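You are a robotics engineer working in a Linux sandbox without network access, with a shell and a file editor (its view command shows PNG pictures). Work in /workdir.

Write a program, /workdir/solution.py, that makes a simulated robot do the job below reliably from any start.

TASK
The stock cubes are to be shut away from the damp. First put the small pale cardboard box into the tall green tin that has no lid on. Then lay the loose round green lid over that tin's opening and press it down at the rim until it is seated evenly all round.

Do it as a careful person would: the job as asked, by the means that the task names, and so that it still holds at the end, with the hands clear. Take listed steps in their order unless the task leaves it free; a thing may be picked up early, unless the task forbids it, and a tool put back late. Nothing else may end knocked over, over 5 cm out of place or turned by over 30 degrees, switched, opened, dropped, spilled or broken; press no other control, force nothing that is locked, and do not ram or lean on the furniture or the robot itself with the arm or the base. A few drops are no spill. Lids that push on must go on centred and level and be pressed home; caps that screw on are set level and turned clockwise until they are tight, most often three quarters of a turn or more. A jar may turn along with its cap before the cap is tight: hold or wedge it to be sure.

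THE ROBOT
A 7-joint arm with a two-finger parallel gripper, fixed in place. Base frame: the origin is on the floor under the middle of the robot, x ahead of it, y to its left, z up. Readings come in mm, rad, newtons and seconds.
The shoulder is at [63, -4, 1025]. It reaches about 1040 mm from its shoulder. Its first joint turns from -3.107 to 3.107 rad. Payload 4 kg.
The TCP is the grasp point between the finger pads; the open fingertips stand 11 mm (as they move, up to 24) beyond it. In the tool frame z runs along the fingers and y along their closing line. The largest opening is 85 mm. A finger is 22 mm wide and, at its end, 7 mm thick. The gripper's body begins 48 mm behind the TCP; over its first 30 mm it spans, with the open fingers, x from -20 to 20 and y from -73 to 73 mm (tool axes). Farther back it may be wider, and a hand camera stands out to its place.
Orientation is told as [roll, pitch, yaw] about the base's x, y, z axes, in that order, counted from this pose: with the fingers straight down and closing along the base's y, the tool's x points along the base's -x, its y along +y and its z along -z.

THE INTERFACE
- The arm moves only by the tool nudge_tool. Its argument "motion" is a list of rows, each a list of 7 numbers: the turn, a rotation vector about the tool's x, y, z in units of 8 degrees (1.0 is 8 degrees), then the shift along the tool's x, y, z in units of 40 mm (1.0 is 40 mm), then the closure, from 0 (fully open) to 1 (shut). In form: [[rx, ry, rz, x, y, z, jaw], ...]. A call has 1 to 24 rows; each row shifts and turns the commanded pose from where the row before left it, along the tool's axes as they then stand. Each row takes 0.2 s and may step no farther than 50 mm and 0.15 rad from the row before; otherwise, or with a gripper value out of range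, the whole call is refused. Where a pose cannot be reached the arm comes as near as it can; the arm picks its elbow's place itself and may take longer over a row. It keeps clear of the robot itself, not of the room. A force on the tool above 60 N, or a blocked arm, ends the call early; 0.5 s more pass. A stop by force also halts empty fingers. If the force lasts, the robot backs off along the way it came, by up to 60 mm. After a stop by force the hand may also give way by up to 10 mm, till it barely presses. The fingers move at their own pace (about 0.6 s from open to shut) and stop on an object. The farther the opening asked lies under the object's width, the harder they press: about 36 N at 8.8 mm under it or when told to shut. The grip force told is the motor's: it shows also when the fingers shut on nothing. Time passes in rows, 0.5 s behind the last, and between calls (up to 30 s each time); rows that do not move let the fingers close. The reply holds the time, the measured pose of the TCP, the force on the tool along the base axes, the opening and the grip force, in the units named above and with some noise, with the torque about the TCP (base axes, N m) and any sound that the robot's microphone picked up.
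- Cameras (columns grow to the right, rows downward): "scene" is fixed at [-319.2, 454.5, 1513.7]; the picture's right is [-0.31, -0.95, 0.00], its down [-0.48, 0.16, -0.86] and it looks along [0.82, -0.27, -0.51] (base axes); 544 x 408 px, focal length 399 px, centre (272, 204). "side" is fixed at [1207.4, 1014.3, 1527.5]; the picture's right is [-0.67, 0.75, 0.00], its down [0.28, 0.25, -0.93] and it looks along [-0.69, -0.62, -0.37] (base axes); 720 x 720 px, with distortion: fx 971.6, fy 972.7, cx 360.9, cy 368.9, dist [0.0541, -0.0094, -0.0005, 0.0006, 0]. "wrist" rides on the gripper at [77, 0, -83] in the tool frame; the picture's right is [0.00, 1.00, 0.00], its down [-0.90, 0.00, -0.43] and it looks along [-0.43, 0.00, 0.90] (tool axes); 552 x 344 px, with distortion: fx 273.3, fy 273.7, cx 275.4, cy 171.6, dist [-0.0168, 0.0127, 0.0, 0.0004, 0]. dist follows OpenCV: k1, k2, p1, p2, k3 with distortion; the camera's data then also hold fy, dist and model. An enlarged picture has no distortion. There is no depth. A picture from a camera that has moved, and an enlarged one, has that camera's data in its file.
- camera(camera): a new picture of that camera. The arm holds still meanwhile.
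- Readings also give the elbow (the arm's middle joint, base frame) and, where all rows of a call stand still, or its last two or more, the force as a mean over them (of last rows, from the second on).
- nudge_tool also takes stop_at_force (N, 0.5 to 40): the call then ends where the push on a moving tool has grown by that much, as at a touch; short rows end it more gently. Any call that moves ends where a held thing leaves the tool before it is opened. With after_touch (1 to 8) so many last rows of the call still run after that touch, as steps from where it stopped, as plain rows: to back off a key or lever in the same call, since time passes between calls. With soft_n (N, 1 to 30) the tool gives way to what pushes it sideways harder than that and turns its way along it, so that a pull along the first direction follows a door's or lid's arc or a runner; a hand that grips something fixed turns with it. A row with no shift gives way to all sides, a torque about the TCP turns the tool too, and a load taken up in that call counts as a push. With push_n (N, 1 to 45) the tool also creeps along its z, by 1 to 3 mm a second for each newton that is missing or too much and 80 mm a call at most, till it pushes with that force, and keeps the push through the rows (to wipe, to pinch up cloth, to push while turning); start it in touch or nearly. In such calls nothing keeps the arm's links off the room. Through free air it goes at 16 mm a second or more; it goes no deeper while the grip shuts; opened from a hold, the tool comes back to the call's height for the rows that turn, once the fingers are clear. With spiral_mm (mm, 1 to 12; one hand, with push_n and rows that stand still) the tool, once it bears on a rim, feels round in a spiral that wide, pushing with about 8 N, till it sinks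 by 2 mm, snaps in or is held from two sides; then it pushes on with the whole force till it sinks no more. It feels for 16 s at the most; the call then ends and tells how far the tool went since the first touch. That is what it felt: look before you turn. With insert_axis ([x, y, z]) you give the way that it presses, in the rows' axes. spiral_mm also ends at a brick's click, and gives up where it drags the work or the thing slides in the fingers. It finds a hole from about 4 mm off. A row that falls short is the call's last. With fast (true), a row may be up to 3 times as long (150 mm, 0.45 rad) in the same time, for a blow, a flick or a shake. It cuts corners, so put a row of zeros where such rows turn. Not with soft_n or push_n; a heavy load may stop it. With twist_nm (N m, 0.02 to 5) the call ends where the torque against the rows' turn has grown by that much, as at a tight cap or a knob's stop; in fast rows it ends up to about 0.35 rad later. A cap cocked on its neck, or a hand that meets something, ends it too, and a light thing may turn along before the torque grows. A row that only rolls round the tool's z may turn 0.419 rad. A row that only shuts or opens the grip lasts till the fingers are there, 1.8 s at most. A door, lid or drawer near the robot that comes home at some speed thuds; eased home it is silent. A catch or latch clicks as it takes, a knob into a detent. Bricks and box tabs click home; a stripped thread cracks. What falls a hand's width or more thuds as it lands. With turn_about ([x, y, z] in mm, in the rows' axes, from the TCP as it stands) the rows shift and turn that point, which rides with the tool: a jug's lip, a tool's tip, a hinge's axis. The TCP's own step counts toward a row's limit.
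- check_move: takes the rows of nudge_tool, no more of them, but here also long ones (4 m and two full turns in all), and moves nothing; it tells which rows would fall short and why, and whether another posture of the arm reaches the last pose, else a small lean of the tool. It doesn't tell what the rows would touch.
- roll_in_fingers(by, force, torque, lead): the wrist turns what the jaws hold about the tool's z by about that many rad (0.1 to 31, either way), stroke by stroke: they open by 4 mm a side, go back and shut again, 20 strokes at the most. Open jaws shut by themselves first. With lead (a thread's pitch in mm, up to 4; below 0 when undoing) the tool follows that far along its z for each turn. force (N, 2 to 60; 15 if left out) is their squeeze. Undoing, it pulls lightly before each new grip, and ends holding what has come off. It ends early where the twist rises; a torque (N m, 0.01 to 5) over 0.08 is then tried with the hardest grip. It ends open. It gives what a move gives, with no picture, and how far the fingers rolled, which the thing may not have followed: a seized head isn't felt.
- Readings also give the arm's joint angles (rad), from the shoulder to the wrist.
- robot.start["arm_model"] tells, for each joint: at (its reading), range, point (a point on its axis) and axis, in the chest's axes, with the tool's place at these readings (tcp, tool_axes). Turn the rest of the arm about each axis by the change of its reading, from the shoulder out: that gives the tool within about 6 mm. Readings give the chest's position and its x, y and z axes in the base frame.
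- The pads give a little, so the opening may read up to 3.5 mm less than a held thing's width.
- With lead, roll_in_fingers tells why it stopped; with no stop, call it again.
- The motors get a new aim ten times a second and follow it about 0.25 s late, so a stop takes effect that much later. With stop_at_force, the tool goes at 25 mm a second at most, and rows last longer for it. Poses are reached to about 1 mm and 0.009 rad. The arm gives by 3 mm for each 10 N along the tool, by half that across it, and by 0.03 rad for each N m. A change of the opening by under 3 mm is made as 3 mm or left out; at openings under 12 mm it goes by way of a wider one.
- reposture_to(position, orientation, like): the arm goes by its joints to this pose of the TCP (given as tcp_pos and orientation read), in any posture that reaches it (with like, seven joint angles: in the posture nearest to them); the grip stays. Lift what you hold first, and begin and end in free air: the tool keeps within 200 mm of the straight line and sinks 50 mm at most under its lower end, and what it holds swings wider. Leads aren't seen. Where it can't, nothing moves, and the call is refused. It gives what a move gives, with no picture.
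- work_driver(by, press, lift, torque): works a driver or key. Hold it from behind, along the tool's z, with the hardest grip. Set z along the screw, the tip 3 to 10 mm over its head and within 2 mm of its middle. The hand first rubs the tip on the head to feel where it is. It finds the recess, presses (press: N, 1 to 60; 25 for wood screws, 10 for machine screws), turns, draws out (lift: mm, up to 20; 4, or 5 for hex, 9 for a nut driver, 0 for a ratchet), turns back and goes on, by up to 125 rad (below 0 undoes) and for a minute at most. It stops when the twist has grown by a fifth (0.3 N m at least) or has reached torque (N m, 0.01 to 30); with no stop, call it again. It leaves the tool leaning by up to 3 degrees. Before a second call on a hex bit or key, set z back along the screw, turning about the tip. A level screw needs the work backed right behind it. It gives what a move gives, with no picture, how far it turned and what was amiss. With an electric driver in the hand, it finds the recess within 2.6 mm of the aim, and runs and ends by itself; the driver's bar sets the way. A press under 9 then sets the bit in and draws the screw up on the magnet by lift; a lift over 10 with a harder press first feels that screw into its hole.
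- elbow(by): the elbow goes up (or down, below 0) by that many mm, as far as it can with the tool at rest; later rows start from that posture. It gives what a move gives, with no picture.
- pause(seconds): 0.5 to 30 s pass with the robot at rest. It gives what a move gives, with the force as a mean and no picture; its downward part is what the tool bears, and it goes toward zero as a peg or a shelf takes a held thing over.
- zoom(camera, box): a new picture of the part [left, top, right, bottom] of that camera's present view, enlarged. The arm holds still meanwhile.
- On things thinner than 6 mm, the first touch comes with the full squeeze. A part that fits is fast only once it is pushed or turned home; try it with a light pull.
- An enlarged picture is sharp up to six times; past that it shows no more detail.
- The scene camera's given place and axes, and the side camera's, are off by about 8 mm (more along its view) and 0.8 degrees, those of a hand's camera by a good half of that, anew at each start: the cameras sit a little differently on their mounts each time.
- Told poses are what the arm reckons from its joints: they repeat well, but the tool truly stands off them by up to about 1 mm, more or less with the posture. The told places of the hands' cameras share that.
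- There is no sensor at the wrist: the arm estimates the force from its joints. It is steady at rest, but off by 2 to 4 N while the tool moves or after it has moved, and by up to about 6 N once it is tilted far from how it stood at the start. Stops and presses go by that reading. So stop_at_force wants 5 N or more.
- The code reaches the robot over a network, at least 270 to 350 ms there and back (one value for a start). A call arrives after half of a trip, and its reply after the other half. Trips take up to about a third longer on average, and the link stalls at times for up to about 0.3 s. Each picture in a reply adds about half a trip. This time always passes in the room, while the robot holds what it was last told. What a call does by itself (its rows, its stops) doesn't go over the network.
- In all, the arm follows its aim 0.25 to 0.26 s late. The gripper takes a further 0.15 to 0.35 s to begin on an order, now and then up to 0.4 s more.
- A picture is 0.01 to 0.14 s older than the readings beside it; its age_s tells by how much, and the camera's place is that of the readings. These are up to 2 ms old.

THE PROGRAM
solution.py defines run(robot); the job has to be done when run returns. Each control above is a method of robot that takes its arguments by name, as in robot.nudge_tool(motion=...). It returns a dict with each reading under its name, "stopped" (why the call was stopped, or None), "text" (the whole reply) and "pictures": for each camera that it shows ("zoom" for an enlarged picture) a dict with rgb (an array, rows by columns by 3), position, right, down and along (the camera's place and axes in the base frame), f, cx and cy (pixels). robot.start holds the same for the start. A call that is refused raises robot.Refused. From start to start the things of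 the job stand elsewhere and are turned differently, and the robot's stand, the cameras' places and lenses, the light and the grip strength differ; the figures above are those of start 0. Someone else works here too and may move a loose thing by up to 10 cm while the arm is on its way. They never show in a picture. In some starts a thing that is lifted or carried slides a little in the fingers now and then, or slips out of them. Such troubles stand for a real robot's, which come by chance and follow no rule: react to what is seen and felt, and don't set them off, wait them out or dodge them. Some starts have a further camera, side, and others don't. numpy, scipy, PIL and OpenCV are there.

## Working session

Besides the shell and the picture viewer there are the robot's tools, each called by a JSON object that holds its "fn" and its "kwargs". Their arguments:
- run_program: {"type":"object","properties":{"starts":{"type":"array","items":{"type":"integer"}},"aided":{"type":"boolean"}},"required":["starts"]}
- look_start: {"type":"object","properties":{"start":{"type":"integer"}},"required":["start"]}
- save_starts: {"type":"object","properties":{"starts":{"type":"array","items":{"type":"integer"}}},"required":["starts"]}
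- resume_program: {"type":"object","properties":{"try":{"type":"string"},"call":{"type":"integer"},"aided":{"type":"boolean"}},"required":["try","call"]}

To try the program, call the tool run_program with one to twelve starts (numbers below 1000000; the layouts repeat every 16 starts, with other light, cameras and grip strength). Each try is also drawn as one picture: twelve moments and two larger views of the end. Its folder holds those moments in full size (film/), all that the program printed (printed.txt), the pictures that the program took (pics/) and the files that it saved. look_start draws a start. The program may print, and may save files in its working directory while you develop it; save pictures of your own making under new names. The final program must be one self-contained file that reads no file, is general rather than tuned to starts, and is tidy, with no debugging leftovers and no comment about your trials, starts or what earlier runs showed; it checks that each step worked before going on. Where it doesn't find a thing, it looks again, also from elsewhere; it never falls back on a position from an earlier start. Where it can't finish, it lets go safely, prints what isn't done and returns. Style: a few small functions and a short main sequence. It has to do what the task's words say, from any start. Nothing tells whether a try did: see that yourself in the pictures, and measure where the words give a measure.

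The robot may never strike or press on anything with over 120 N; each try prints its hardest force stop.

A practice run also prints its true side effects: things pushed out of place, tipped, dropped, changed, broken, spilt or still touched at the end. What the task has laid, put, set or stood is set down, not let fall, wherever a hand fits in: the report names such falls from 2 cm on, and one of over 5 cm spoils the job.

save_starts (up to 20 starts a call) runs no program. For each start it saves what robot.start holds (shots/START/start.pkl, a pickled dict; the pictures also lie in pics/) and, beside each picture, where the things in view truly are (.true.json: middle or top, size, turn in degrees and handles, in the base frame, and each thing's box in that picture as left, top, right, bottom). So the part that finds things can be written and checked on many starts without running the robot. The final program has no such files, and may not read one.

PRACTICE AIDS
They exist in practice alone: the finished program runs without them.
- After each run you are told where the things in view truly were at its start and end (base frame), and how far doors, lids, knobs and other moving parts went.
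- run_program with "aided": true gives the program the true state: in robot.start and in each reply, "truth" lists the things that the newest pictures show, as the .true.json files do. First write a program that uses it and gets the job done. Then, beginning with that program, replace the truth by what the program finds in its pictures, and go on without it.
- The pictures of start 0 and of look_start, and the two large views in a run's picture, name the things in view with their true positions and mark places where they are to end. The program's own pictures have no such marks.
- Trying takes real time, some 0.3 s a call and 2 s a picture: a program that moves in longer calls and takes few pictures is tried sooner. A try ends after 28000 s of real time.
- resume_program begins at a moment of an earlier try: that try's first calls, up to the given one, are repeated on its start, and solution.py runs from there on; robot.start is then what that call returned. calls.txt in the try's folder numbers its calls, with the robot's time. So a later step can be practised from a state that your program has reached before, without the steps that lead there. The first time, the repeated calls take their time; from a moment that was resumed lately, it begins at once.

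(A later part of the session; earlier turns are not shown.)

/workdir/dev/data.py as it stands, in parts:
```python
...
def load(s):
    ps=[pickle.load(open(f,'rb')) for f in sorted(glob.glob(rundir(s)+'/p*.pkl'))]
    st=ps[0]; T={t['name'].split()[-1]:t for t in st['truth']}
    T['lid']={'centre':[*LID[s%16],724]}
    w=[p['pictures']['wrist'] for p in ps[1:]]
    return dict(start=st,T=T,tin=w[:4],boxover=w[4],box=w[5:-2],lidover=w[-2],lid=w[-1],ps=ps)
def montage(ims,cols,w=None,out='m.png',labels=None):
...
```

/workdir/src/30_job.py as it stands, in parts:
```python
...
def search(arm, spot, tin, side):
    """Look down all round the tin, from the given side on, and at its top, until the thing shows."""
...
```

```bash
cd /workdir && sed -n '/^5[0-9] /,/^11[5] /p' runs/051_start32/log.txt | cut -c1-260 | sed 's/persist\///; s/nudge //' | head -90
```

```text
50 lay_lid/take_lid/close_in/look camera {'camera': 'wrist'}  [('box', [499.0, 321.0, 761.0], -23.0, 0), ('tin', [483.0, 328.0, 895.0], -65.0, 0), ('lid', [290.0, 502.0, 724.0], 135.0, 0)]
   # lid 0.37 [290.27 501.7  727.5 ]
   # lid fit [291.8  501.45] 115 115
51 98.2 lay_lid/take_lid/grip {'motion': 5} [234.3, 443.3, 837.7] [0.005, -0.005, -0.833] F [0.7, -1.8, 0.0] gap 28.5 0.0 J [1.2, 0.6, -0.0, 1.7, 0.0, 0.8, 1.1]  
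52 99.4 lay_lid/take_lid/move {'motion': 2} [231.3, 446.5, 762.7] [-0.003, 0.003, -0.832] F [1.1, -1.1, 1.1] gap 28.5 0.0 J [1.2, 0.8, -0.0, 1.7, 0.0, 0.6, 1.1]  
53 103.3 lay_lid/take_lid/touch {'motion': 16, 'stop_at_force': 6} [231.1, 446.8, 745.2] [-0.002, 0.003, -0.832] F [1.7, -1.1, 2.1] gap 28.5 0.1 J [1.2, 0.8, -0.0, 1.7, 0.0, 0.6, 1.1] stopped in row 15: the force on the tool changed by as much as
54 104.3 lay_lid/take_lid/move {'motion': 1} [230.9, 446.5, 747.6] [-0.002, 0.003, -0.832] F [1.7, -1.0, 1.0] gap 28.5 0.1 J [1.2, 0.8, -0.0, 1.7, 0.0, 0.6, 1.1]  
55 106.7 lay_lid/take_lid/take/grip {'motion': 5} [231.0, 446.6, 747.7] [0.0, 0.003, -0.834] F [1.7, -1.2, 0.9] gap 9.9 44.0 J [1.2, 0.8, -0.0, 1.7, 0.0, 0.6, 1.1]  
56 107.9 lay_lid/take_lid/move {'motion': 2} [230.7, 446.0, 773.0] [-0.003, 0.003, -0.832] F [-1.4, -1.3, -0.6] gap 9.9 43.8 J [1.2, 0.8, -0.0, 1.7, 0.0, 0.7, 1.1]  
57 109.8 lay_lid/take_lid/move {'motion': 16} [223.8, 452.3, 908.4] [0.004, 0.0, -0.832] F [-0.9, -3.2, 0.0] gap 0.0 35.0 J [1.2, 0.5, -0.0, 1.6, 0.0, 1.0, 1.1] stopped in row 6: the held thing left the tool; the commanded pose is  
   # TROUBLE the load slipped out of the fingers
58 112.0 let_go/release/grip {'motion': 5} [223.9, 452.4, 908.5] [0.002, 0.0, -0.832] F [-0.6, -3.2, 0.7] gap 12.0 0.0 J [1.2, 0.5, -0.0, 1.6, 0.0, 1.0, 1.1]  
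59 114.2 let_go/rise/move {'motion': 7} [223.8, 450.9, 1168.6] [0.005, 0.002, -0.832] F [0.4, -2.8, -1.2] gap 12.0 0.0 J [1.2, 0.4, -0.0, 0.9, 0.0, 1.8, 1.1]  
60 117.0 lay_lid/look_down/grip {'motion': 5} [223.8, 451.8, 1168.4] [0.002, 0.0, -0.832] F [-0.2, -2.0, -0.2] gap 84.8 0.1 J [1.2, 0.4, -0.0, 0.9, 0.0, 1.8, 1.1]  
61 119.5 lay_lid/look_down/aim/travel/move {'motion': 8} [469.5, 307.8, 1236.2] [0.127, 0.0, -0.908] F [1.0, -2.2, 1.4] gap 84.8 0.2 J [0.7, 0.5, 0.0, 0.6, -0.0, 1.9, 1.6]  
62 lay_lid/look_down/look camera {'camera': 'wrist'}  [('box', [499.0, 321.0, 761.0], -23.0, 0), ('tin', [483.0, 328.0, 895.0], -65.0, 0)]
   # outline 0.25 [ 4. -2.  0.]
   # laid lid 0.03 0.49 [-22.5 -81.    0. ]
63 123.2 lay_lid/take_lid/search/aim/travel/move {'motion': 8} [268.3, 543.1, 1217.3] [0.187, 0.129, -1.068] F [1.5, -1.2, 0.6] gap 84.8 0.0 J [1.2, 0.6, 0.1, 0.5, -0.0, 1.8, 0.9]  
64 lay_lid/take_lid/search/look camera {'camera': 'wrist'}  [('box', [499.0, 321.0, 761.0], -23.0, 0), ('tin', [483.0, 328.0, 895.0], -65.0, 0)]
   # lid 0.25 [243.79 458.04 727.5 ]
   # lid fit [244.07 457.47] 52 120
   # grasp 62.74 33.0 [213.46 381.39 747.5 ] [ 0. -0.  0.]
65 126.8 lay_lid/take_lid/close_in/travel/move {'motion': 7} [211.8, 382.3, 1167.4] [-0.002, 0.002, -0.387] F [1.1, -2.2, -0.6] gap 84.8 0.1 J [1.1, 0.2, -0.1, 1.2, 0.0, 1.7, 1.5]  
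66 129.4 lay_lid/take_lid/close_in/travel/move {'motion': 9} [212.9, 380.8, 837.7] [0.0, 0.0, -0.381] F [2.6, -1.3, 1.8] gap 84.8 0.1 J [1.1, 0.5, -0.1, 1.9, 0.1, 0.7, 1.5]  
67 lay_lid/take_lid/close_in/look camera {'camera': 'wrist'}  [('box', [499.0, 321.0, 761.0], -23.0, 0), ('tin', [483.0, 328.0, 895.0], -65.0, 0), ('lid', [241.0, 461.0, 724.0], 137.0, 0)]
   # lid 0.3 [241.07 460.47 727.5 ]
   # lid fit [242.47 459.86] 113 113
68 132.5 lay_lid/take_lid/grip {'motion': 5} [213.0, 380.8, 837.7] [0.0, 0.0, -0.382] F [2.1, -0.9, 1.2] gap 28.5 0.1 J [1.1, 0.5, -0.1, 1.9, 0.1, 0.7, 1.5]  
69 133.8 lay_lid/take_lid/move {'motion': 2} [212.3, 383.4, 761.6] [-0.002, 0.0, -0.382] F [1.0, -2.6, 1.7] gap 28.5 0.0 J [1.2, 0.7, -0.0, 2.0, 0.1, 0.5, 1.5]  
70 137.8 lay_lid/take_lid/touch {'motion': 15, 'stop_at_force': 6} [212.8, 383.9, 744.8] [0.007, 0.0, -0.374] F [2.0, -2.7, 2.4] gap 28.5 0.0 J [1.2, 0.7, -0.0, 2.0, 0.1, 0.4, 1.5] stopped in row 15: the force on the tool changed by as much as wa
71 138.8 lay_lid/take_lid/move {'motion': 1} [212.4, 383.9, 747.4] [-0.005, 0.002, -0.383] F [1.9, -1.9, -0.2] gap 28.5 0.0 J [1.2, 0.7, -0.0, 2.0, 0.1, 0.5, 1.5]  
72 141.2 lay_lid/take_lid/take/grip {'motion': 5} [212.4, 383.9, 747.5] [-0.002, 0.002, -0.382] F [1.9, -1.7, 0.3] gap 7.7 43.7 J [1.2, 0.7, -0.0, 2.0, 0.1, 0.4, 1.5]  
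73 142.4 lay_lid/take_lid/move {'motion': 2} [212.6, 384.6, 772.8] [-0.007, 0.002, -0.382] F [0.0, -1.7, -0.2] gap 7.2 43.6 J [1.2, 0.7, -0.1, 2.0, 0.1, 0.5, 1.5]  
74 143.8 lay_lid/take_lid/move {'motion': 16} [208.1, 385.5, 845.9] [-0.005, 0.001, -0.382] F [1.8, -0.4, 0.5] gap 0.0 32.0 J [1.1, 0.5, -0.1, 1.9, 0.1, 0.7, 1.5] stopped in row 4: the held thing left the tool; the commanded pose is  
   # TROUBLE the load slipped out of the fingers
75 146.1 let_go/release/grip {'motion': 5} [208.3, 385.8, 845.8] [-0.005, 0.001, -0.382] F [1.7, -0.7, 0.7] gap 12.0 0.1 J [1.1, 0.5, -0.1, 1.9, 0.1, 0.7, 1.5]  
76 148.7 let_go/rise/move {'motion': 9} [208.3, 385.1, 1167.7] [-0.003, 0.001, -0.382] F [0.9, -3.0, 2.2] gap 12.0 0.0 J [1.1, 0.2, -0.1, 1.2, 0.0, 1.7, 1.5]  
77 151.1 lay_lid/look_down/grip {'motion': 5} [208.2, 384.5, 1167.9] [-0.005, 0.001, -0.382] F [0.5, -3.6, 2.7] gap 85.1 0.1 J [1.1, 0.2, -0.1, 1.2, 0.0, 1.7, 1.5]  
78 153.7 lay_lid/look_down/aim/travel/move {'motion': 8} [469.7, 308.7, 1236.3] [0.131, 0.0, -0.909] F [2.3, -2.3, 0.4] gap 85.1 0.0 J [0.7, 0.5, 0.1, 0.6, -0.1, 1.9, 1.6]  
79 lay_lid/look_down/look camera {'camera': 'wrist'}  [('box', [499.0, 321.0, 761.0], -23.0, 0), ('tin', [483.0, 328.0, 895.0], -65.0, 0)]
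   # outline 0.23 [ 4. -2.  0.]
   # laid lid 0.03 0.45 [-22.5 -81.    0. ]
80 157.5 lay_lid/take_lid/search/aim/travel/move {'motion': 8} [267.8, 542.5, 1217.8] [0.18, 0.127, -1.072] F [1.7, -2.8, 0.1] gap 85.1 0.1 J [1.2, 0.6, 0.1, 0.5, -0.0, 1.8, 0.9]  
81 lay_lid/take_lid/search/look camera {'camera': 'wrist'}  [('box', [499.0, 321.0, 761.0], -23.0, 0), ('tin', [483.0, 328.0, 895.0], -65.0, 0)]
   # lid 0.24 [231.79 452.04 727.5 ]
   # lid fit [233.1  451.42] 59 120
   # grasp 72.83 33.0 [203.74 374.86 747.5 ] [ 0. -0.  0.]
82 160.6 lay_lid/take_lid/close_in/travel/move {'motion': 7} [203.5, 375.0, 1166.9] [-0.003, 0.003, -0.361] F [1.6, -1.1, -0.5] gap 85.1 0.0 J [1.2, 0.2, -0.0, 1.2, 0.0, 1.7, 1.6]  
83 163.9 lay_lid/take_lid/close_in/travel/move {'motion': 9} [204.4, 376.4, 838.2] [0.003, 0.001, -0.365] F [1.0, -0.1, 1.0] gap 85.1 0.1 J [1.2, 0.5, -0.0, 2.0, 0.0, 0.7, 1.6]  
84 lay_lid/take_lid/close_in/look camera {'camera': 'wrist'}  [('box', [499.0, 321.0, 761.0], -23.0, 0), ('tin', [483.0, 328.0, 895.0], -65.0, 0), ('lid', [230.0, 454.0, 724.0], 143.0, 0)]
   # lid 0.27 [230.1  454.42 727.5 ]
   # lid fit [231.9 454.1] 114 114
85 167.1 lay_lid/take_lid/grip {'motion': 5} [204.5, 376.1, 837.9] [0.003, 0.0, -0.372] F [1.1, -0.1, 0.7] gap 27.5 0.1 J [1.2, 0.5, -0.0, 2.0, 0.0, 0.7, 1.6]  
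86 168.2 lay_lid/take_lid/move {'motion': 2} [202.6, 378.2, 762.6] [0.0, 0.0, -0.363] F [0.4, -1.8, 0.2] gap 27.5 0.0 J [1.2, 0.7, -0.0, 2.0, 0.0, 0.5, 1.5]  
87 172.4 lay_lid/take_lid/touch {'motion': 16, 'stop_at_force': 6} [202.6, 378.6, 745.1] [0.007, 0.0, -0.363] F [0.4, -2.2, 1.2] gap 27.5 0.0 J [1.2, 0.7, -0.0, 2.0, 0.1, 0.4, 1.5] stopped in row 16: the force on the tool changed by as much as wa
88 173.4 lay_lid/take_lid/move {'motion': 1} [202.3, 377.5, 747.9] [-0.007, 0.0, -0.363] F [0.7, -2.0, 0.4] gap 27.5 0.1 J [1.2, 0.7, -0.0, 2.0, 0.1, 0.4, 1.5]  
89 175.8 lay_lid/take_lid/take/grip {'motion': 5} [202.3, 377.9, 747.6] [-0.005, 0.0, -0.356] F [0.9, -2.1, 0.7] gap 7.2 43.5 J [1.2, 0.7, -0.0, 2.0, 0.1, 0.4, 1.5]  
90 177.0 lay_lid/take_lid/move {'motion': 2} [202.0, 377.7, 772.3] [-0.005, 0.001, -0.354] F [1.2, -1.4, 0.1] gap 0.0 8.4 J [1.2, 0.7, -0.0, 2.0, 0.1, 0.5, 1.5]  
   # TROUBLE the load slipped out of the fingers
91 179.3 let_go/release/grip {'motion': 5} [201.8, 377.7, 772.7] [-0.007, 0.002, -0.354] F [1.2, -1.5, 0.3] gap 12.0 0.1 J [1.2, 0.7, -0.0, 2.0, 0.1, 0.5, 1.5]  
92 182.1 let_go/rise/move {'motion': 10} [200.4, 377.2, 1167.8] [-0.004, 0.002, -0.354] F [0.7, -3.7, -0.5] gap 12.0 0.0 J [1.2, 0.2, -0.1, 1.2, 0.0, 1.7, 1.6]  
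93 184.7 lay_lid/look_down/grip {'motion': 5} [200.4, 377.5, 1167.7] [-0.005, 0.002, -0.361] F [0.0, -3.8, 0.0] gap 85.1 0.1 J [1.2, 0.2, -0.1, 1.2, 0.0, 1.7, 1.6]  
94 187.1 lay_lid/look_down/aim/travel/move {'motion': 8} [470.7, 309.1, 1237.3] [0.128, 0.0, -0.908] F [3.0, -1.4, 2.3] gap 85.1 0.0 J [0.7, 0.5, 0.1, 0.6, -0.1, 1.9, 1.6]  
95 lay_lid/look_down/look camera {'camera': 'wrist'}  [('box', [499.0, 321.0, 761.0], -23.0, 0), ('tin', [483.0, 328.0, 895.0], -65.0, 0)]
   # outline 0.24 [ 6. -2.  0.]
   # laid lid 0.03 0.47 [-28.5 -79.5   0. ]
96 190.8 lay_lid/take_lid/search/aim/travel/move {'motion': 8} [274.1, 543.4, 1214.7] [0.178, 0.126, -1.075] F [1.9, -2.2, 0.8] gap 85.1 0.0 J [1.2, 0.6, 0.1, 0.5, -0.1, 1.8, 0.9]  
97 lay_lid/take_lid/search/look camera {'camera': 'wrist'}  [('box', [499.0, 321.0, 761.0], -23.0, 0), ('tin', [483.0, 328.0, 895.0], -65.0, 0)]
   # lid 0.24 [228.3  448.36 727.5 ]
   # lid fit [228.26 447.53] 63 120
   # grasp 81.09 33.0 [199.41 370.78 747.5 ] [ 0. -0.  0.]
98 194.3 lay_lid/take_lid/close_in/travel/move {'motion': 7} [199.0, 371.1, 1167.7] [-0.002, -0.002, -0.363] F [1.0, -1.6, 0.6] gap 85.1 0.1 J [1.2, 0.2, -0.0, 1.2, 0.0, 1.7, 1.6]  
99 197.1 lay_lid/take_lid/close_in/travel/move {'motion': 9} [200.4, 371.7, 836.8] [0.003, -0.003, -0.364] F [0.9, -3.2, 0.6] gap 85.1 0.2 J [1.2, 0.5, 0.0, 2.0, 0.0, 0.7, 1.6]  
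100 lay_lid/take_lid/close_in/look camera {'camera': 'wrist'}  [('box', [499.0, 321.0, 761.0], -23.0, 0), ('tin', [483.0, 328.0, 895.0], -65.0, 0), ('lid', [225.0, 451.0, 724.0], 145.0, 0)]
   # lid 0.27 [228.26 450.53 727.5 ]
   # lid fit [227.26 450.39] 114 114
101 200.2 lay_lid/take_lid/grip {'motion': 5} [200.4, 371.9, 837.3] [0.004, -0.004, -0.356] F [1.3, -3.1, 0.2] gap 28.8 0.1 J [1.2, 0.5, 0.0, 2.0, 0.0, 0.7, 1.6]  
102 201.6 lay_lid/take_lid/move {'motion': 2} [198.5, 373.3, 761.9] [-0.003, 0.003, -0.356] F [1.3, -3.3, 0.4] gap 28.8 0.0 J [1.2, 0.7, 0.0, 2.0, -0.0, 0.5, 1.6]  
103 205.5 lay_lid/take_lid/touch {'motion': 15, 'stop_at_force': 6} [198.6, 373.7, 744.8] [0.002, 0.002, -0.356] F [0.5, -1.2, -0.3] gap 28.5 0.1 J [1.2, 0.7, 0.0, 2.0, -0.0, 0.4, 1.6] stopped in row 15: the force on the tool changed by as much a
104 206.5 lay_lid/take_lid/move {'motion': 1} [198.2, 373.6, 747.5] [0.002, 0.002, -0.356] F [0.7, -1.3, -1.8] gap 28.8 0.0 J [1.2, 0.7, 0.0, 2.0, -0.0, 0.4, 1.6]  
105 208.9 lay_lid/take_lid/take/grip {'motion': 5} [198.5, 373.7, 747.9] [-0.002, -0.002, -0.356] F [0.4, -0.6, -2.2] gap 7.2 43.4 J [1.2, 0.7, 0.0, 2.0, -0.0, 0.4, 1.6]  
106 210.2 lay_lid/take_lid/move {'motion': 2} [198.3, 373.3, 772.3] [-0.003, -0.002, -0.358] F [1.5, -2.9, 0.0] gap 7.2 43.3 J [1.2, 0.6, 0.0, 2.0, -0.0, 0.5, 1.6]  
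107 214.2 lay_lid/take_lid/move {'motion': 16} [176.2, 383.9, 1168.2] [-0.005, 0.0, -0.356] F [1.1, -1.3, -0.5] gap 7.2 44.0 J [1.3, 0.2, -0.0, 1.2, 0.0, 1.7, 1.5]  
108 lay_lid/put_on/look camera {'camera': 'wrist'}  [('box', [499.0, 321.0, 761.0], -23.0, 0), ('tin', [483.0, 328.0, 895.0], -65.0, 0), ('lid', [203.0, 459.0, 1138.0], 145.0, 5)]
   # held [ 4.3 -0.8  0.3] [-0.8  2.5] 36 50 [ 204.9  459.4 1138.8] [-0.01 -0.08 -1.  ]
109 218.9 lay_lid/put_on/find_tin/aim/travel/move {'motion': 14} [494.6, 307.8, 1192.6] [0.054, 0.0, -0.927] F [1.4, -2.6, 0.3] gap 7.2 43.7 J [0.7, 0.6, 0.2, 0.6, -0.1, 1.9, 1.7]  
110 lay_lid/put_on/find_tin/look camera {'camera': 'wrist'}  [('box', [499.0, 321.0, 761.0], -23.0, 0), ('tin', [483.0, 328.0, 895.0], -65.0, 0), ('lid', [557.0, 357.0, 1167.0], 112.0, 2)]
   # tin 0.1 [ 478.24  331.14 1068.  ]
   # tin fit [483.89 327.73] 64 64
```

```bash
cd /workdir && sed -n '/^4[0-9] /,/^7[5] /p' runs/051_start35/log.txt | cut -c1-280 | sed 's/persist\///; s/nudge //' | head -60
```

```text
40 77.8 lay_lid/take_lid/search/aim/travel/move {'motion': 8} [280.5, 506.8, 1219.8] [0.124, 0.103, -1.174] F [-1.7, 2.0, 0.2] gap 85.3 0.1 J [1.1, 0.6, -0.2, 0.5, 0.2, 1.9, 0.7]  
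41 lay_lid/take_lid/search/look camera {'camera': 'wrist'}  [('box', [483.0, 226.0, 760.0], 144.0, 0), ('tin', [453.0, 247.0, 894.0], 165.0, 0)]
   # lid 0.34 [219.59 501.3  727.5 ]
   # lid fit [219.99 502.4 ] 75 120
   # grasp 116.44 33.0 [195.11 424.27 747.5 ] [ 0. -0.  0.]
42 80.9 lay_lid/take_lid/close_in/travel/move {'motion': 9} [195.2, 424.1, 1168.2] [0.0, -0.002, -0.314] F [0.6, 2.1, -0.5] gap 85.3 0.0 J [1.0, 0.4, -0.4, 1.1, 0.1, 1.8, 1.5]  
43 83.5 lay_lid/take_lid/close_in/travel/move {'motion': 9} [194.0, 423.1, 838.2] [-0.002, 0.002, -0.307] F [-1.1, 0.0, 0.2] gap 85.3 0.0 J [1.0, 0.6, -0.3, 1.8, 0.3, 0.8, 1.3]  
44 lay_lid/take_lid/close_in/look camera {'camera': 'wrist'}  [('box', [483.0, 226.0, 760.0], 144.0, 0), ('tin', [453.0, 247.0, 894.0], 165.0, 0), ('lid', [219.0, 502.0, 724.0], 135.0, 0)]
   # lid 0.34 [219.99 502.4  727.5 ]
   # lid fit [219.94 502.85] 114 114
45 86.6 lay_lid/take_lid/grip {'motion': 5} [194.3, 423.5, 838.2] [0.0, 0.002, -0.307] F [-0.2, 0.5, 0.2] gap 28.4 0.0 J [1.0, 0.6, -0.3, 1.8, 0.3, 0.8, 1.3]  
46 87.8 lay_lid/take_lid/move {'motion': 2} [195.2, 424.4, 762.7] [-0.002, 0.002, -0.307] F [-0.4, 2.0, 0.5] gap 28.4 0.0 J [1.1, 0.8, -0.3, 1.8, 0.3, 0.6, 1.3]  
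47 92.0 lay_lid/take_lid/touch {'motion': 16, 'stop_at_force': 6} [195.7, 424.4, 744.6] [0.002, 0.002, -0.307] F [0.4, 1.2, 1.6] gap 28.4 0.1 J [1.1, 0.8, -0.3, 1.9, 0.4, 0.5, 1.3] stopped in row 16: the force on the tool changed by as much as was ask 
48 93.0 lay_lid/take_lid/move {'motion': 1} [195.2, 424.3, 746.9] [-0.007, -0.004, -0.307] F [-1.2, 1.6, -0.5] gap 28.4 0.1 J [1.1, 0.8, -0.3, 1.8, 0.4, 0.6, 1.3]  
49 95.2 lay_lid/take_lid/take/grip {'motion': 5} [195.4, 424.3, 747.1] [-0.005, -0.004, -0.307] F [-0.6, 1.0, -0.1] gap 10.4 33.4 J [1.1, 0.8, -0.3, 1.8, 0.4, 0.6, 1.3]  
50 96.5 lay_lid/take_lid/move {'motion': 2} [195.4, 425.3, 772.6] [-0.009, -0.004, -0.307] F [-1.7, 0.6, -1.6] gap 9.9 33.5 J [1.1, 0.7, -0.3, 1.8, 0.3, 0.6, 1.3]  
51 100.6 lay_lid/take_lid/move {'motion': 16} [178.1, 441.2, 1167.4] [-0.005, -0.004, -0.307] F [0.3, 1.7, -0.8] gap 9.9 33.8 J [1.1, 0.4, -0.4, 1.0, 0.2, 1.8, 1.4]  
52 101.8 lay_lid/take_lid/move elbow {'by': 100} [178.1, 441.2, 1166.9] [-0.005, -0.004, -0.307] F [0.2, 1.6, -0.4] gap 9.9 33.8 J [1.1, 0.4, -0.4, 1.0, 0.2, 1.8, 1.4]  ['out of reach, approached as far as the arm can: row 1']
53 lay_lid/put_on/look camera {'camera': 'wrist'}  [('box', [483.0, 226.0, 760.0], 144.0, 0), ('tin', [453.0, 247.0, 894.0], 165.0, 0), ('lid', [200.0, 518.0, 1134.0], 136.0, 8)]
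   # held [ 6.6  0.4 -1.3] [1.2 0.1] 31 44 [ 201.3  520.3 1136.5] [-0.04 -0.11 -0.99]
54 104.6 lay_lid/put_on/find_tin/aim/travel/move {'motion': 15} [258.4, 382.7, 1175.2] [0.0, 0.004, -0.504] F [-1.9, 1.8, 0.6] gap 0.0 24.0 J [0.8, 0.3, -0.4, 1.1, 0.1, 1.8, 1.4] stopped in row 5: the held thing left the tool; the commanded pose is  ['heard: thud']
   # TROUBLE the load slipped out of the fingers
55 106.9 let_go/release/grip {'motion': 5} [258.3, 382.7, 1175.3] [0.0, 0.002, -0.503] F [-2.1, 1.9, 0.5] gap 12.0 0.1 J [0.8, 0.3, -0.4, 1.1, 0.1, 1.8, 1.4]  
56 109.7 lay_lid/look_down/grip {'motion': 5} [258.3, 382.7, 1175.3] [0.0, 0.002, -0.503] F [-2.1, 1.9, 0.5] gap 84.8 0.0 J [0.8, 0.3, -0.4, 1.1, 0.1, 1.8, 1.4]  
57 111.9 lay_lid/look_down/aim/travel/move {'motion': 7} [447.9, 234.8, 1237.5] [0.068, 0.005, -1.009] F [-1.5, 1.1, 0.1] gap 84.8 0.0 J [0.4, 0.4, -0.2, 0.8, 0.1, 1.9, 1.5]  
58 lay_lid/look_down/look camera {'camera': 'wrist'}  [('box', [483.0, 226.0, 760.0], 144.0, 0), ('tin', [453.0, 247.0, 894.0], 165.0, 0)]
   # outline 0.33 [-2.  2.  0.]
   # laid lid 0.07 0.45 [66. 39.  0.]
59 115.7 lay_lid/take_lid/search/aim/travel/move {'motion': 8} [279.1, 506.0, 1218.5] [0.131, 0.098, -1.173] F [0.6, 1.6, 1.2] gap 84.8 0.1 J [1.1, 0.6, -0.2, 0.5, 0.2, 1.9, 0.7]  
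60 lay_lid/take_lid/search/look camera {'camera': 'wrist'}  [('box', [483.0, 226.0, 760.0], 144.0, 0), ('tin', [453.0, 247.0, 894.0], 165.0, 0)]
   # lid 0.19 [255.59 309.3  727.5 ]
   # lid fit [254.43 311.92] 73 114
   # grasp 93.19 29.0 [174.29 294.55 747.5 ] [ 0. -0.  0.]
61 119.2 lay_lid/take_lid/close_in/travel/move {'motion': 7} [174.7, 295.0, 1168.8] [-0.003, -0.002, -1.355] F [-1.4, 0.4, 0.0] gap 84.8 0.1 J [0.9, 0.0, -0.3, 1.4, 0.0, 1.7, 0.6]  
62 121.8 lay_lid/take_lid/close_in/travel/move {'motion': 9} [174.0, 294.1, 837.5] [-0.002, -0.001, -1.361] F [-0.8, 0.3, 0.2] gap 84.8 0.0 J [1.0, 0.4, -0.2, 2.2, 0.1, 0.5, 0.4]  
63 lay_lid/take_lid/close_in/look camera {'camera': 'wrist'}  [('box', [483.0, 226.0, 760.0], 144.0, 0), ('tin', [453.0, 247.0, 894.0], 165.0, 0), ('lid', [255.0, 308.0, 724.0], 160.0, 0)]
   # lid 0.24 [254.43 308.92 727.5 ]
   # lid fit [255.25 308.65] 104 106
64 125.0 lay_lid/take_lid/grip {'motion': 5} [174.0, 294.0, 837.8] [0.0, 0.002, -1.361] F [-0.3, 0.0, -0.8] gap 27.6 0.1 J [1.0, 0.4, -0.2, 2.2, 0.1, 0.5, 0.4]  
65 126.3 lay_lid/take_lid/move {'motion': 2} [175.0, 292.0, 762.4] [-0.002, 0.0, -1.363] F [0.1, 0.5, -0.4] gap 27.6 0.1 J [1.1, 0.6, -0.1, 2.3, 0.2, 0.3, 0.4]  
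66 130.3 lay_lid/take_lid/touch {'motion': 16, 'stop_at_force': 6} [175.4, 292.2, 740.0] [0.0, 0.002, -1.361] F [-0.4, 1.5, 1.3] gap 27.6 0.6 J [1.1, 0.7, -0.1, 2.3, 0.2, 0.2, 0.4]  
   # TROUBLE the fingers did not come down astride the lid's rim
67 132.5 let_go/release/grip {'motion': 5} [175.3, 292.0, 740.7] [0.0, 0.002, -1.361] F [-1.9, 0.7, 1.7] gap 39.6 0.1 J [1.1, 0.7, -0.1, 2.3, 0.2, 0.2, 0.4]  
68 135.5 let_go/rise/move {'motion': 11} [174.5, 293.1, 1167.9] [0.0, 0.0, -1.361] F [-0.5, 0.7, 0.2] gap 39.6 0.1 J [0.9, 0.0, -0.3, 1.5, 0.0, 1.7, 0.6]  
69 138.1 lay_lid/look_down/grip {'motion': 5} [174.6, 294.3, 1167.5] [-0.002, -0.002, -1.361] F [0.5, 1.7, 0.1] gap 85.3 0.0 J [0.9, 0.0, -0.3, 1.5, 0.0, 1.7, 0.6]  
70 140.7 lay_lid/look_down/aim/travel/move {'motion': 8} [447.6, 234.8, 1236.7] [0.072, 0.004, -1.01] F [-1.5, 2.1, 0.7] gap 85.3 0.0 J [0.5, 0.3, 0.0, 0.8, -0.0, 1.9, 1.6]  
71 lay_lid/look_down/look camera {'camera': 'wrist'}  [('box', [483.0, 226.0, 760.0], 144.0, 0), ('tin', [453.0, 247.0, 894.0], 165.0, 0)]
   # outline 0.3 [-2.  2.  0.]
   # laid lid 0.06 0.41 [66. 39.  0.]
72 144.4 lay_lid/take_lid/search/aim/travel/move {'motion': 8} [279.8, 504.9, 1220.2] [0.127, 0.094, -1.171] F [-0.7, 1.0, 0.8] gap 85.3 0.0 J [1.1, 0.6, -0.1, 0.5, 0.1, 1.9, 0.8]  
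73 lay_lid/take_lid/search/look camera {'camera': 'wrist'}  [('box', [483.0, 226.0, 760.0], 144.0, 0), ('tin', [453.0, 247.0, 894.0], 165.0, 0)]
   # lid 0.19 [258.59 309.3  727.5 ]
   # lid fit [257.76 311.76] 72 112
   # grasp 90.03 29.0 [177.48 295.02 747.5 ] [ 0. -0.  0.]
74 147.7 lay_lid/take_lid/close_in/travel/move {'motion': 6} [176.7, 295.7, 1167.2] [-0.004, 0.0, -1.363] F [-0.6, 0.8, -0.4] gap 85.3 0.1 J [1.1, 0.0, -0.1, 1.5, -0.0, 1.7, 0.6]  
75 150.4 lay_lid/take_lid/close_in/travel/move {'motion': 9} [178.5, 295.2, 837.8] [0.0, 0.0, -1.363] F [-1.4, -0.2, 0.3] gap 85.3 0.1 J [1.1, 0.4, -0.0, 2.2, 0.0, 0.5, 0.6]  
```

View /workdir/runs/051_start35/film.png

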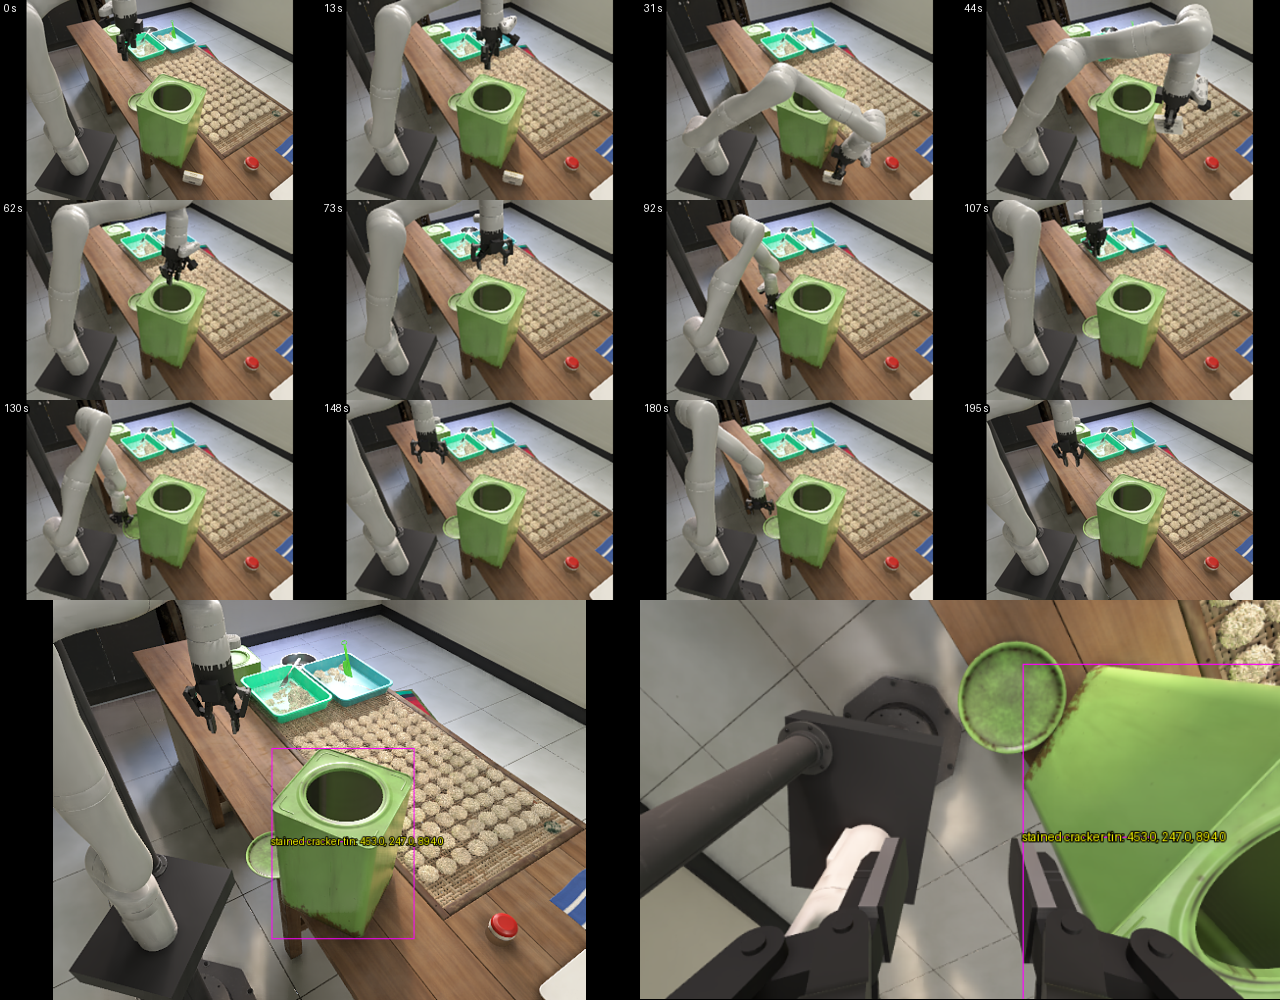

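```bash
cd /workdir && cat dev/data.py dev/lib.py; sed -n '/^7[5-9] /,$p' runs/051_start35/log.txt | cut -c1-230 | sed 's/persist\///; s/nudge //' | grep -E "touch|look|#"; ls runs/051_start35 runs/051_start35/pics | head -60
```

```text
import pickle, glob, os, numpy as np, cv2
LID={0:(290,502),1:(219,573),2:(255,537),3:(219,502),4:(255,467),5:(219,502),6:(219,573),7:(219,573),8:(325,537),9:(325,537),10:(219,502),11:(325,537),12:(255,537),13:(255,467),14:(219,573),15:(255,537)}
def rundir(s): return f'runs/028_start{s}' if os.path.exists(f'runs/028_start{s}') else f'runs/027_start{s}'
def load(s):
    ps=[pickle.load(open(f,'rb')) for f in sorted(glob.glob(rundir(s)+'/p*.pkl'))]
    st=ps[0]; T={t['name'].split()[-1]:t for t in st['truth']}
    T['lid']={'centre':[*LID[s%16],724]}
    w=[p['pictures']['wrist'] for p in ps[1:]]
    return dict(start=st,T=T,tin=w[:4],boxover=w[4],box=w[5:-2],lidover=w[-2],lid=w[-1],ps=ps)
def montage(ims,cols,w=None,out='m.png',labels=None):
    o=[]
    for i,im in enumerate(ims):
        if im.ndim==2: im=np.dstack([im]*3)
        im=np.clip(im,0,255).astype(np.uint8)[:,:,::-1].copy()
        if w: im=cv2.resize(im,(w,int(im.shape[0]*w/im.shape[1])),interpolation=cv2.INTER_AREA)
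        if labels: cv2.putText(im,str(labels[i]),(3,14),0,0.5,(0,0,255),1)
        o.append(im)
    W=max(x.shape[1] for x in o); rows=[]
    for i in range(0,len(o),cols):
        r=o[i:i+cols]; row=np.zeros((max(x.shape[0] for x in r),W*cols,3),np.uint8)
        for j,x in enumerate(r): row[:x.shape[0],j*W:j*W+x.shape[1]]=x
        rows.append(row)
    cv2.imwrite(out,np.vstack(rows))
import glob
exec(''.join(open(f).read() for f in sorted(glob.glob('src/*.py'))))
from data import *
76 lay_lid/take_lid/close_in/look camera {'camera': 'wrist'}  [('box', [483.0, 226.0, 760.0], 144.0, 0), ('tin', [453.0, 247.0, 894.0], 165.0, 0), ('lid', [258.0, 308.0, 724.0], 159.0, 0)]
   # lid 0.23 [257.76 308.76 727.5 ]
   # lid fit [258.3  308.85] 102 104
79 158.9 lay_lid/take_lid/touch {'motion': 16, 'stop_at_force': 6} [178.3, 293.2, 740.5] [0.003, -0.006, -1.372] F [-0.3, 1.3, 0.4] gap 28.0 0.5 J [1.2, 0.7, -0.0, 2.3, 0.1, 0.2, 0.5]  
   # TROUBLE the fingers did not come down astride the lid's rim
82 167.1 lay_lid/look_down/grip {'motion': 5} [179.1, 292.0, 1166.7] [0.003, -0.003, -1.372] F [-0.7, 1.1, -0.9] gap 85.3 0.0 J [1.1, 0.0, -0.1, 1.5, 0.0, 1.7, 0.6]  
83 170.2 lay_lid/look_down/aim/travel/move {'motion': 8} [446.5, 234.9, 1237.9] [0.07, 0.005, -1.011] F [-1.9, 1.3, 0.1] gap 85.3 0.1 J [0.6, 0.3, 0.2, 0.8, -0.1, 1.9, 1.6]  
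84 lay_lid/look_down/look camera {'camera': 'wrist'}  [('box', [483.0, 226.0, 760.0], 144.0, 0), ('tin', [453.0, 247.0, 894.0], 165.0, 0)]
   # outline 0.31 [-2.  2.  0.]
   # laid lid 0.06 0.43 [66. 39.  0.]
86 lay_lid/take_lid/search/look camera {'camera': 'wrist'}  [('box', [483.0, 226.0, 760.0], 144.0, 0), ('tin', [453.0, 247.0, 894.0], 165.0, 0)]
   # lid 0.18 [258.59 309.3  727.5 ]
   # lid fit [257.88 311.62] 75 112
   # grasp 89.89 29.0 [177.6  294.92 747.5 ] [ 0. -0.  0.]
89 lay_lid/take_lid/close_in/look camera {'camera': 'wrist'}  [('box', [483.0, 226.0, 760.0], 144.0, 0), ('tin', [453.0, 247.0, 894.0], 165.0, 0), ('lid', [259.0, 308.0, 724.0], 159.0, 0)]
   # lid 0.22 [257.88 308.62 727.5 ]
   # lid fit [259.59 308.93] 103 106
92 189.4 lay_lid/take_lid/touch {'motion': 16, 'stop_at_force': 6} [179.1, 292.8, 739.3] [-0.005, 0.0, -1.379] F [-1.2, 0.9, 0.4] gap 27.6 0.0 J [1.2, 0.7, 0.0, 2.3, -0.2, 0.2, 0.8]  
   # TROUBLE the fingers did not come down astride the lid's rim
runs/051_start35:
calls.txt
film
film.png
log.txt
p000.pkl
p003.pkl
p005.pkl
p007.pkl
p010.pkl
p013.pkl
p016.pkl
p019.pkl
p026.pkl
p035.pkl
p039.pkl
p041.pkl
p044.pkl
p053.pkl
p058.pkl
p060.pkl
p063.pkl
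p071.pkl
p073.pkl
p076.pkl
p084.pkl
p086.pkl
p089.pkl
pics
printed.txt
solution.py

runs/051_start35/pics:
000_scene.json
000_scene.png
000_side.json
000_side.png
000_wrist.json
000_wrist.png
003_wrist.json
003_wrist.png
006_wrist.json
006_wrist.png
008_wrist.json
008_wrist.png
012_wrist.json
012_wrist.png
016_wrist.json
016_wrist.png
020_wrist.json
020_wrist.png
024_wrist.json
024_wrist.png
033_wrist.json
033_wrist.png
045_wrist.json
045_wrist.png
051_wrist.json
051_wrist.png
053_wrist.json
```

```bash
cd /workdir && cat > dev/grips.py <<'E'
import glob,re,sys
for d in sorted(sum((glob.glob(f'runs/{p}_start*') for p in sys.argv[1:]),[])):
    try: L=open(d+'/log.txt').read().split('\n')
    except: continue
    for i,l in enumerate(L):
        if 'take_lid' in l and '/take/' in l:
            z=lambda s:float(re.search(r'\} \[[-\d.]+, [-\d.]+, ([-\d.]+)\]',s).group(1))
            g=lambda s:re.search(r'gap ([\d.]+) ([\d.]+)',s).groups()
            gaps=[]; res='ok'
            for m in L[i+1:]:
                if 'TROUBLE' in m: res='SLIP' if 'slip' in m else m; break
                if 'release' in m: break
                if ' gap ' in m: gaps.append(g(m)[0])
            held=[m for m in L[i:i+12] if '# held' in m]
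            print(d[5:],'touch',z(L[i-2]),'z',z(l),g(l),' '.join(gaps),res,held[0][9:45] if held else '')
E
python dev/grips.py 03? 051
```

```text
031_start28 touch 744.3 z 747.0 ('9.2', '40.7') 8.5 8.5 8.5 8.5 8.5 8.5 ok  [10.9 -0.5 -4.9] [-1.1 -0.3] 46 58 
032_start16 touch 744.9 z 747.9 ('7.2', '24.3') 7.2 7.2 7.2 7.2 7.2 7.2 ok  [ 8.   0.1 -3.9] [-2.3  2.5] 46 61 
032_start17 touch 743.7 z 746.2 ('10.5', '23.4') 10.1 10.1 10.1 10.1 10.1 10.1 10.1 ok  [12.1  0.  -1. ] [ 1.1 -1. ] 51 59 
032_start18 touch 744.4 z 747.2 ('9.5', '24.5') 9.2 9.2 9.2 9.2 9.2 9.2 ok  [ 9.8 -1.1 -3.2] [0.3 0. ] 46 59 [ 
032_start23 touch 744.7 z 747.1 ('8.4', '44.0') 7.9 7.7 7.7 7.7 7.7 7.7 7.7 7.7 ok  [11.3  0.7  6.3] [-0.9  0.7] 58 69 
032_start26 touch 744.8 z 747.2 ('9.9', '24.2') 9.9 9.9 9.9 9.9 9.9 9.9 9.9 9.9 9.9 ok  [ 7.1 -0.2 -1.9] [-0.2 -0.2] 49 56 
032_start27 touch 744.8 z 747.6 ('7.2', '24.4') 7.2 7.2 7.2 7.2 7.2 7.2 7.2 ok  [ 6.  -0.3 -2.8] [-1.5  1.2] 39 45 
032_start30 touch 744.9 z 747.7 ('10.4', '23.5') 9.9 0.0 SLIP 
032_start30 touch 744.9 z 747.2 ('10.4', '23.6') 9.9 9.9 9.9 9.9 9.9 9.9 ok  [11.4 -0.7 -0.8] [ 0.1 -1.1] 44 50 
051_start32 touch 745.2 z 747.7 ('9.9', '44.0') 9.9 0.0 SLIP 
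051_start32 touch 744.8 z 747.5 ('7.7', '43.7') 7.2 0.0 SLIP 
051_start32 touch 745.1 z 747.6 ('7.2', '43.5') 0.0 SLIP 
051_start32 touch 744.8 z 747.9 ('7.2', '43.4') 7.2 7.2 7.2 7.2 7.2 7.2 ok  [ 4.3 -0.8  0.3] [-0.8  2.5] 36 50 
051_start33 touch 744.0 z 747.2 ('10.6', '23.0') 9.9 9.9 9.9 9.9 9.9 9.9 ok  [ 3.4 -0.8 -0.8] [0.8 0.1] 50 58 [ 
051_start34 touch 744.9 z 747.4 ('9.2', '43.9') 8.8 8.8 8.8 8.8 8.8 8.8 ok  [ 6.5  0.4 -5.3] [-0.6 -0.7] 26 62 
051_start35 touch 744.6 z 747.1 ('10.4', '33.4') 9.9 9.9 9.9 0.0 SLIP  [ 6.6  0.4 -1.3] [1.2 0.1] 31 44 [ 
051_start36 touch 744.5 z 748.0 ('7.2', '34.8') 7.2 7.2 7.2 7.2 7.2 7.2 ok  [ 4.9 -0.7 -6.7] [0.3 0.3] 32 43 [ 
051_start37 touch 744.7 z 747.3 ('9.9', '34.3') 9.9 9.9 9.6 9.6 9.6 9.6 ok  [ 8.1 -0.8 -2.3] [-0.6  0.1] 42 49 
051_start38 touch 744.7 z 747.1 ('10.4', '33.6') 9.9 9.9 9.9 9.9 9.9 9.9 ok  [6.7 0.1 0.5] [-0.5  0.4] 37 46 [ 2
051_start39 touch 744.6 z 747.2 ('7.9', '33.0') 7.6 7.6 7.6 7.6 7.6 7.6 ok  [ 8.6 -0.4  7.6] [0.4 0.1] 43 56 [ 
```

```bash
cd /workdir && python - <<'E'
import glob,json,collections,pickle
c=collections.defaultdict(list)
for f in glob.glob('shots/*/pics/*.true.json')+glob.glob('shots/*/*.true.json'):
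    d=json.load(open(f)); d=d if isinstance(d,list) else d.get('things',d.get('truth'))
    for t in d: c[t['name']].append(t)
for f in glob.glob('runs/051_start3[39]/p*.pkl'):
    for t in pickle.load(open(f,'rb')).get('truth',[]): c[t['name']].append(t)
for k,v in c.items(): print(k,len(v),v[-1])
E
grep -n -B3 -A1 "TROUBLE" runs/051_start33/log.txt | head -14 | cut -c1-330
```

```text
stock cube box 108 {'name': 'stock cube box', 'centre': [683.0, 219.0, 756.0], 'size': [88.0, 24.0, 72.0], 'yaw': -29.0, 'tilt': 0, 'foot_top_z': [720.0, 792.0]}
stained cracker tin 108 {'name': 'stained cracker tin', 'centre': [364.0, 371.0, 894.0], 'size': [235.0, 235.0, 348.0], 'yaw': -146.0, 'tilt': 0, 'foot_top_z': [720.0, 1068.0]}
dial 2 {'name': 'dial', 'centre': [863.0, 269.0, 768.0], 'moves': 'turns', 'axis': [0.0, 0.0, -1.0], 'pivot': [863.0, 269.0, 759.0], 'now': 0.0, 'shut_open': [0.0, 355.0]}
kitchen timer 2 {'name': 'kitchen timer', 'centre': [863.0, 269.0, 737.0], 'size': [62.0, 62.0, 34.0], 'yaw': 145.0, 'tilt': 0, 'foot_top_z': [720.0, 754.0]}
drying rice cake 43 {'name': 'drying rice cake', 'centre': [597.0, 584.0, 727.0], 'size': [56.0, 54.0, 14.0], 'yaw': -34.0, 'tilt': 0, 'foot_top_z': [720.0, 734.0]}
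kitchen scale 1 {'name': 'kitchen scale', 'centre': [1068.0, 163.0, 729.0], 'size': [170.0, 220.0, 18.0], 'yaw': 135.0, 'tilt': 0, 'foot_top_z': [720.0, 738.0]}
stained tin lid 10 {'name': 'stained tin lid', 'centre': [219.0, 573.0, 724.0], 'size': [172.0, 172.0, 9.0], 'yaw': 135.0, 'tilt': 0, 'foot_top_z': [720.0, 729.0]}
43-22 37.4 persist/survey/find_tin/aim/travel/move nudge {'motion': 24} [110.1, 162.2, 1192.8] [-0.007, 0.0, 0.061] F [-0.6, -0.6, 0.2] gap 85.1 0.0 J [0.7, -0.3, -0.3, 1.6, -0.1, 1.8, 2.2]  ["out of reach, approached as far as the arm can: row 14 (row 14: the arm would meet the robot's body; short by "]
44-23 38.4 persist/survey/find_tin/aim/travel/move nudge {'motion': 10} [110.7, 161.9, 1192.8] [-0.003, 0.002, 0.059] F [-1.1, -0.8, 0.1] gap 85.1 0.0 J [0.7, -0.3, -0.3, 1.6, -0.1, 1.8, 2.2]  ["out of reach, approached as far as the arm can: row 1 (row 1: the arm would meet the robot's body; short by 39"]
45-24 39.5 persist/survey/find_tin/aim/travel/move nudge {'motion': 10} [110.7, 161.9, 1192.7] [-0.003, 0.002, 0.059] F [-1.1, -0.9, 0.1] gap 85.1 0.1 J [0.7, -0.3, -0.3, 1.6, -0.1, 1.8, 2.2]  ["out of reach, approached as far as the arm can: row 1 (row 1: the arm would meet the robot's body; short by 39"]
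46:   # TROUBLE the arm did not get where it was sent
47-25 41.4 persist/let_go/release/grip nudge {'motion': 5} [110.7, 161.9, 1192.7] [-0.003, 0.002, 0.059] F [-1.1, -0.8, 0.1] gap 85.1 0.0 J [0.7, -0.3, -0.3, 1.6, -0.1, 1.8, 2.2]  
--
87-44 76.2 persist/survey/find_tin/aim/travel/move nudge {'motion': 24} [110.8, 160.7, 1194.7] [-0.002, 0.005, 0.061] F [-1.0, -0.7, -0.4] gap 85.1 0.0 J [0.7, -0.3, -0.3, 1.6, -0.1, 1.8, 2.2]  ["out of reach, approached as far as the arm can: row 14 (row 14: the arm would meet the robot's body; short by "]
88-45 77.2 persist/survey/find_tin/aim/travel/move nudge {'motion': 10} [110.0, 161.5, 1194.6] [-0.003, 0.005, 0.061] F [-0.9, -1.2, -0.1] gap 85.1 0.1 J [0.7, -0.3, -0.3, 1.6, -0.1, 1.8, 2.2]  ["out of reach, approached as far as the arm can: row 1 (row 1: the arm would meet the robot's body; short by 38"]
89-46 78.3 persist/survey/find_tin/aim/travel/move nudge {'motion': 10} [109.9, 161.5, 1194.7] [-0.002, 0.003, 0.061] F [-1.1, -1.2, 0.0] gap 85.1 0.0 J [0.7, -0.3, -0.3, 1.6, -0.1, 1.8, 2.2]  ["out of reach, approached as far as the arm can: row 1 (row 1: the arm would meet the robot's body; short by 39"]
90:   # TROUBLE the arm did not get where it was sent
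91-47 80.1 persist/let_go/release/grip nudge {'motion': 5} [110.0, 161.5, 1194.7] [-0.002, 0.005, 0.061] F [-0.9, -1.3, -0.1] gap 85.1 0.1 J [0.7, -0.3, -0.3, 1.6, -0.1, 1.8, 2.2]  
--
131-66 117.5 persist/survey/find_tin/aim/travel/move nudge {'motion': 24} [107.9, 166.7, 1195.1] [0.0, 0.002, 0.068] F [1.0, -0.1, 0.5] gap 85.1 0.1 J [0.8, -0.3, -0.2, 1.6, -0.1, 1.8, 2.1]  ["out of reach, approached as far as the arm can: row 15 (row 15: the arm would meet the robot's body; short by "]
132-67 119.2 persist/survey/find_tin/aim/travel/move nudge {'motion': 10} [108.4, 165.5, 1194.2] [-0.002, 0.0, 0.068] F [-0.3, -0.7, -1.0] gap 85.1 0.1 J [0.8, -0.3, -0.2, 1.6, -0.1, 1.8, 2.1]  ["out of reach, approached as far as the arm can: row 1 (row 1: the arm would meet the robot's body; short by 39"]
```

```bash
cd /workdir && cat > /tmp/v.py <<'E'
import sys; sys.path.insert(0,'dev')
from lib import *
P=lambda r,n: pickle.load(open(f'runs/{r}/p{n:03d}.pkl','rb'))['pictures']['wrist']
import re
L=open('runs/051_start34/log.txt').read().split('\n')
ns=[int(L[i-1].split()[0]) for i,l in enumerate(L) if l.startswith('   # box')]
print(ns,[l for l in L if l.startswith('   # box')])
fs=sorted(glob.glob('runs/051_start33/p*.pkl'))[1:3]
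ims=[pickle.load(open(f,'rb'))['pictures']['wrist']['rgb'] for f in fs]+[P('051_start34',n)['rgb'] for n in ns]
montage(ims,2)
E
python /tmp/v.py
```

```text
[19, 22, 27, 30] ['   # box 0.85 Thing(top=array([578.74, 208.11, 792.  ]), yaw=np.float64(2.5132741228718345), size=(88.0, 24.0, 72.0))', '   # box 0.69 Thing(top=array([582.74, 208.11, 792.  ]), yaw=np.float64(2.5132741228718345), size=(88.0, 24.0, 72.0))', '   # box 0.88 Thing(top=array([578.74, 208.11, 792.  ]), yaw=np.float64(2.5132741228718345), size=(88.0, 24.0, 72.0))', '   # box 0.82 Thing(top=array([577.74, 212.11, 792.  ]), yaw=np.float64(2.5132741228718345), size=(88.0, 24.0, 72.0))']Traceback (most recent call last):
  File "/tmp/v.py", line 9, in <module>
    ims=[pickle.load(open(f,'rb'))['pictures']['wrist']['rgb'] for f in fs]+[P('051_start34',n)['rgb'] for n in ns]
         ~~~~~~~~~~~~~~~~~~~~~~~~~~~~~~~~~~~~~^^^^^^^^^
KeyError: 'wrist'
```

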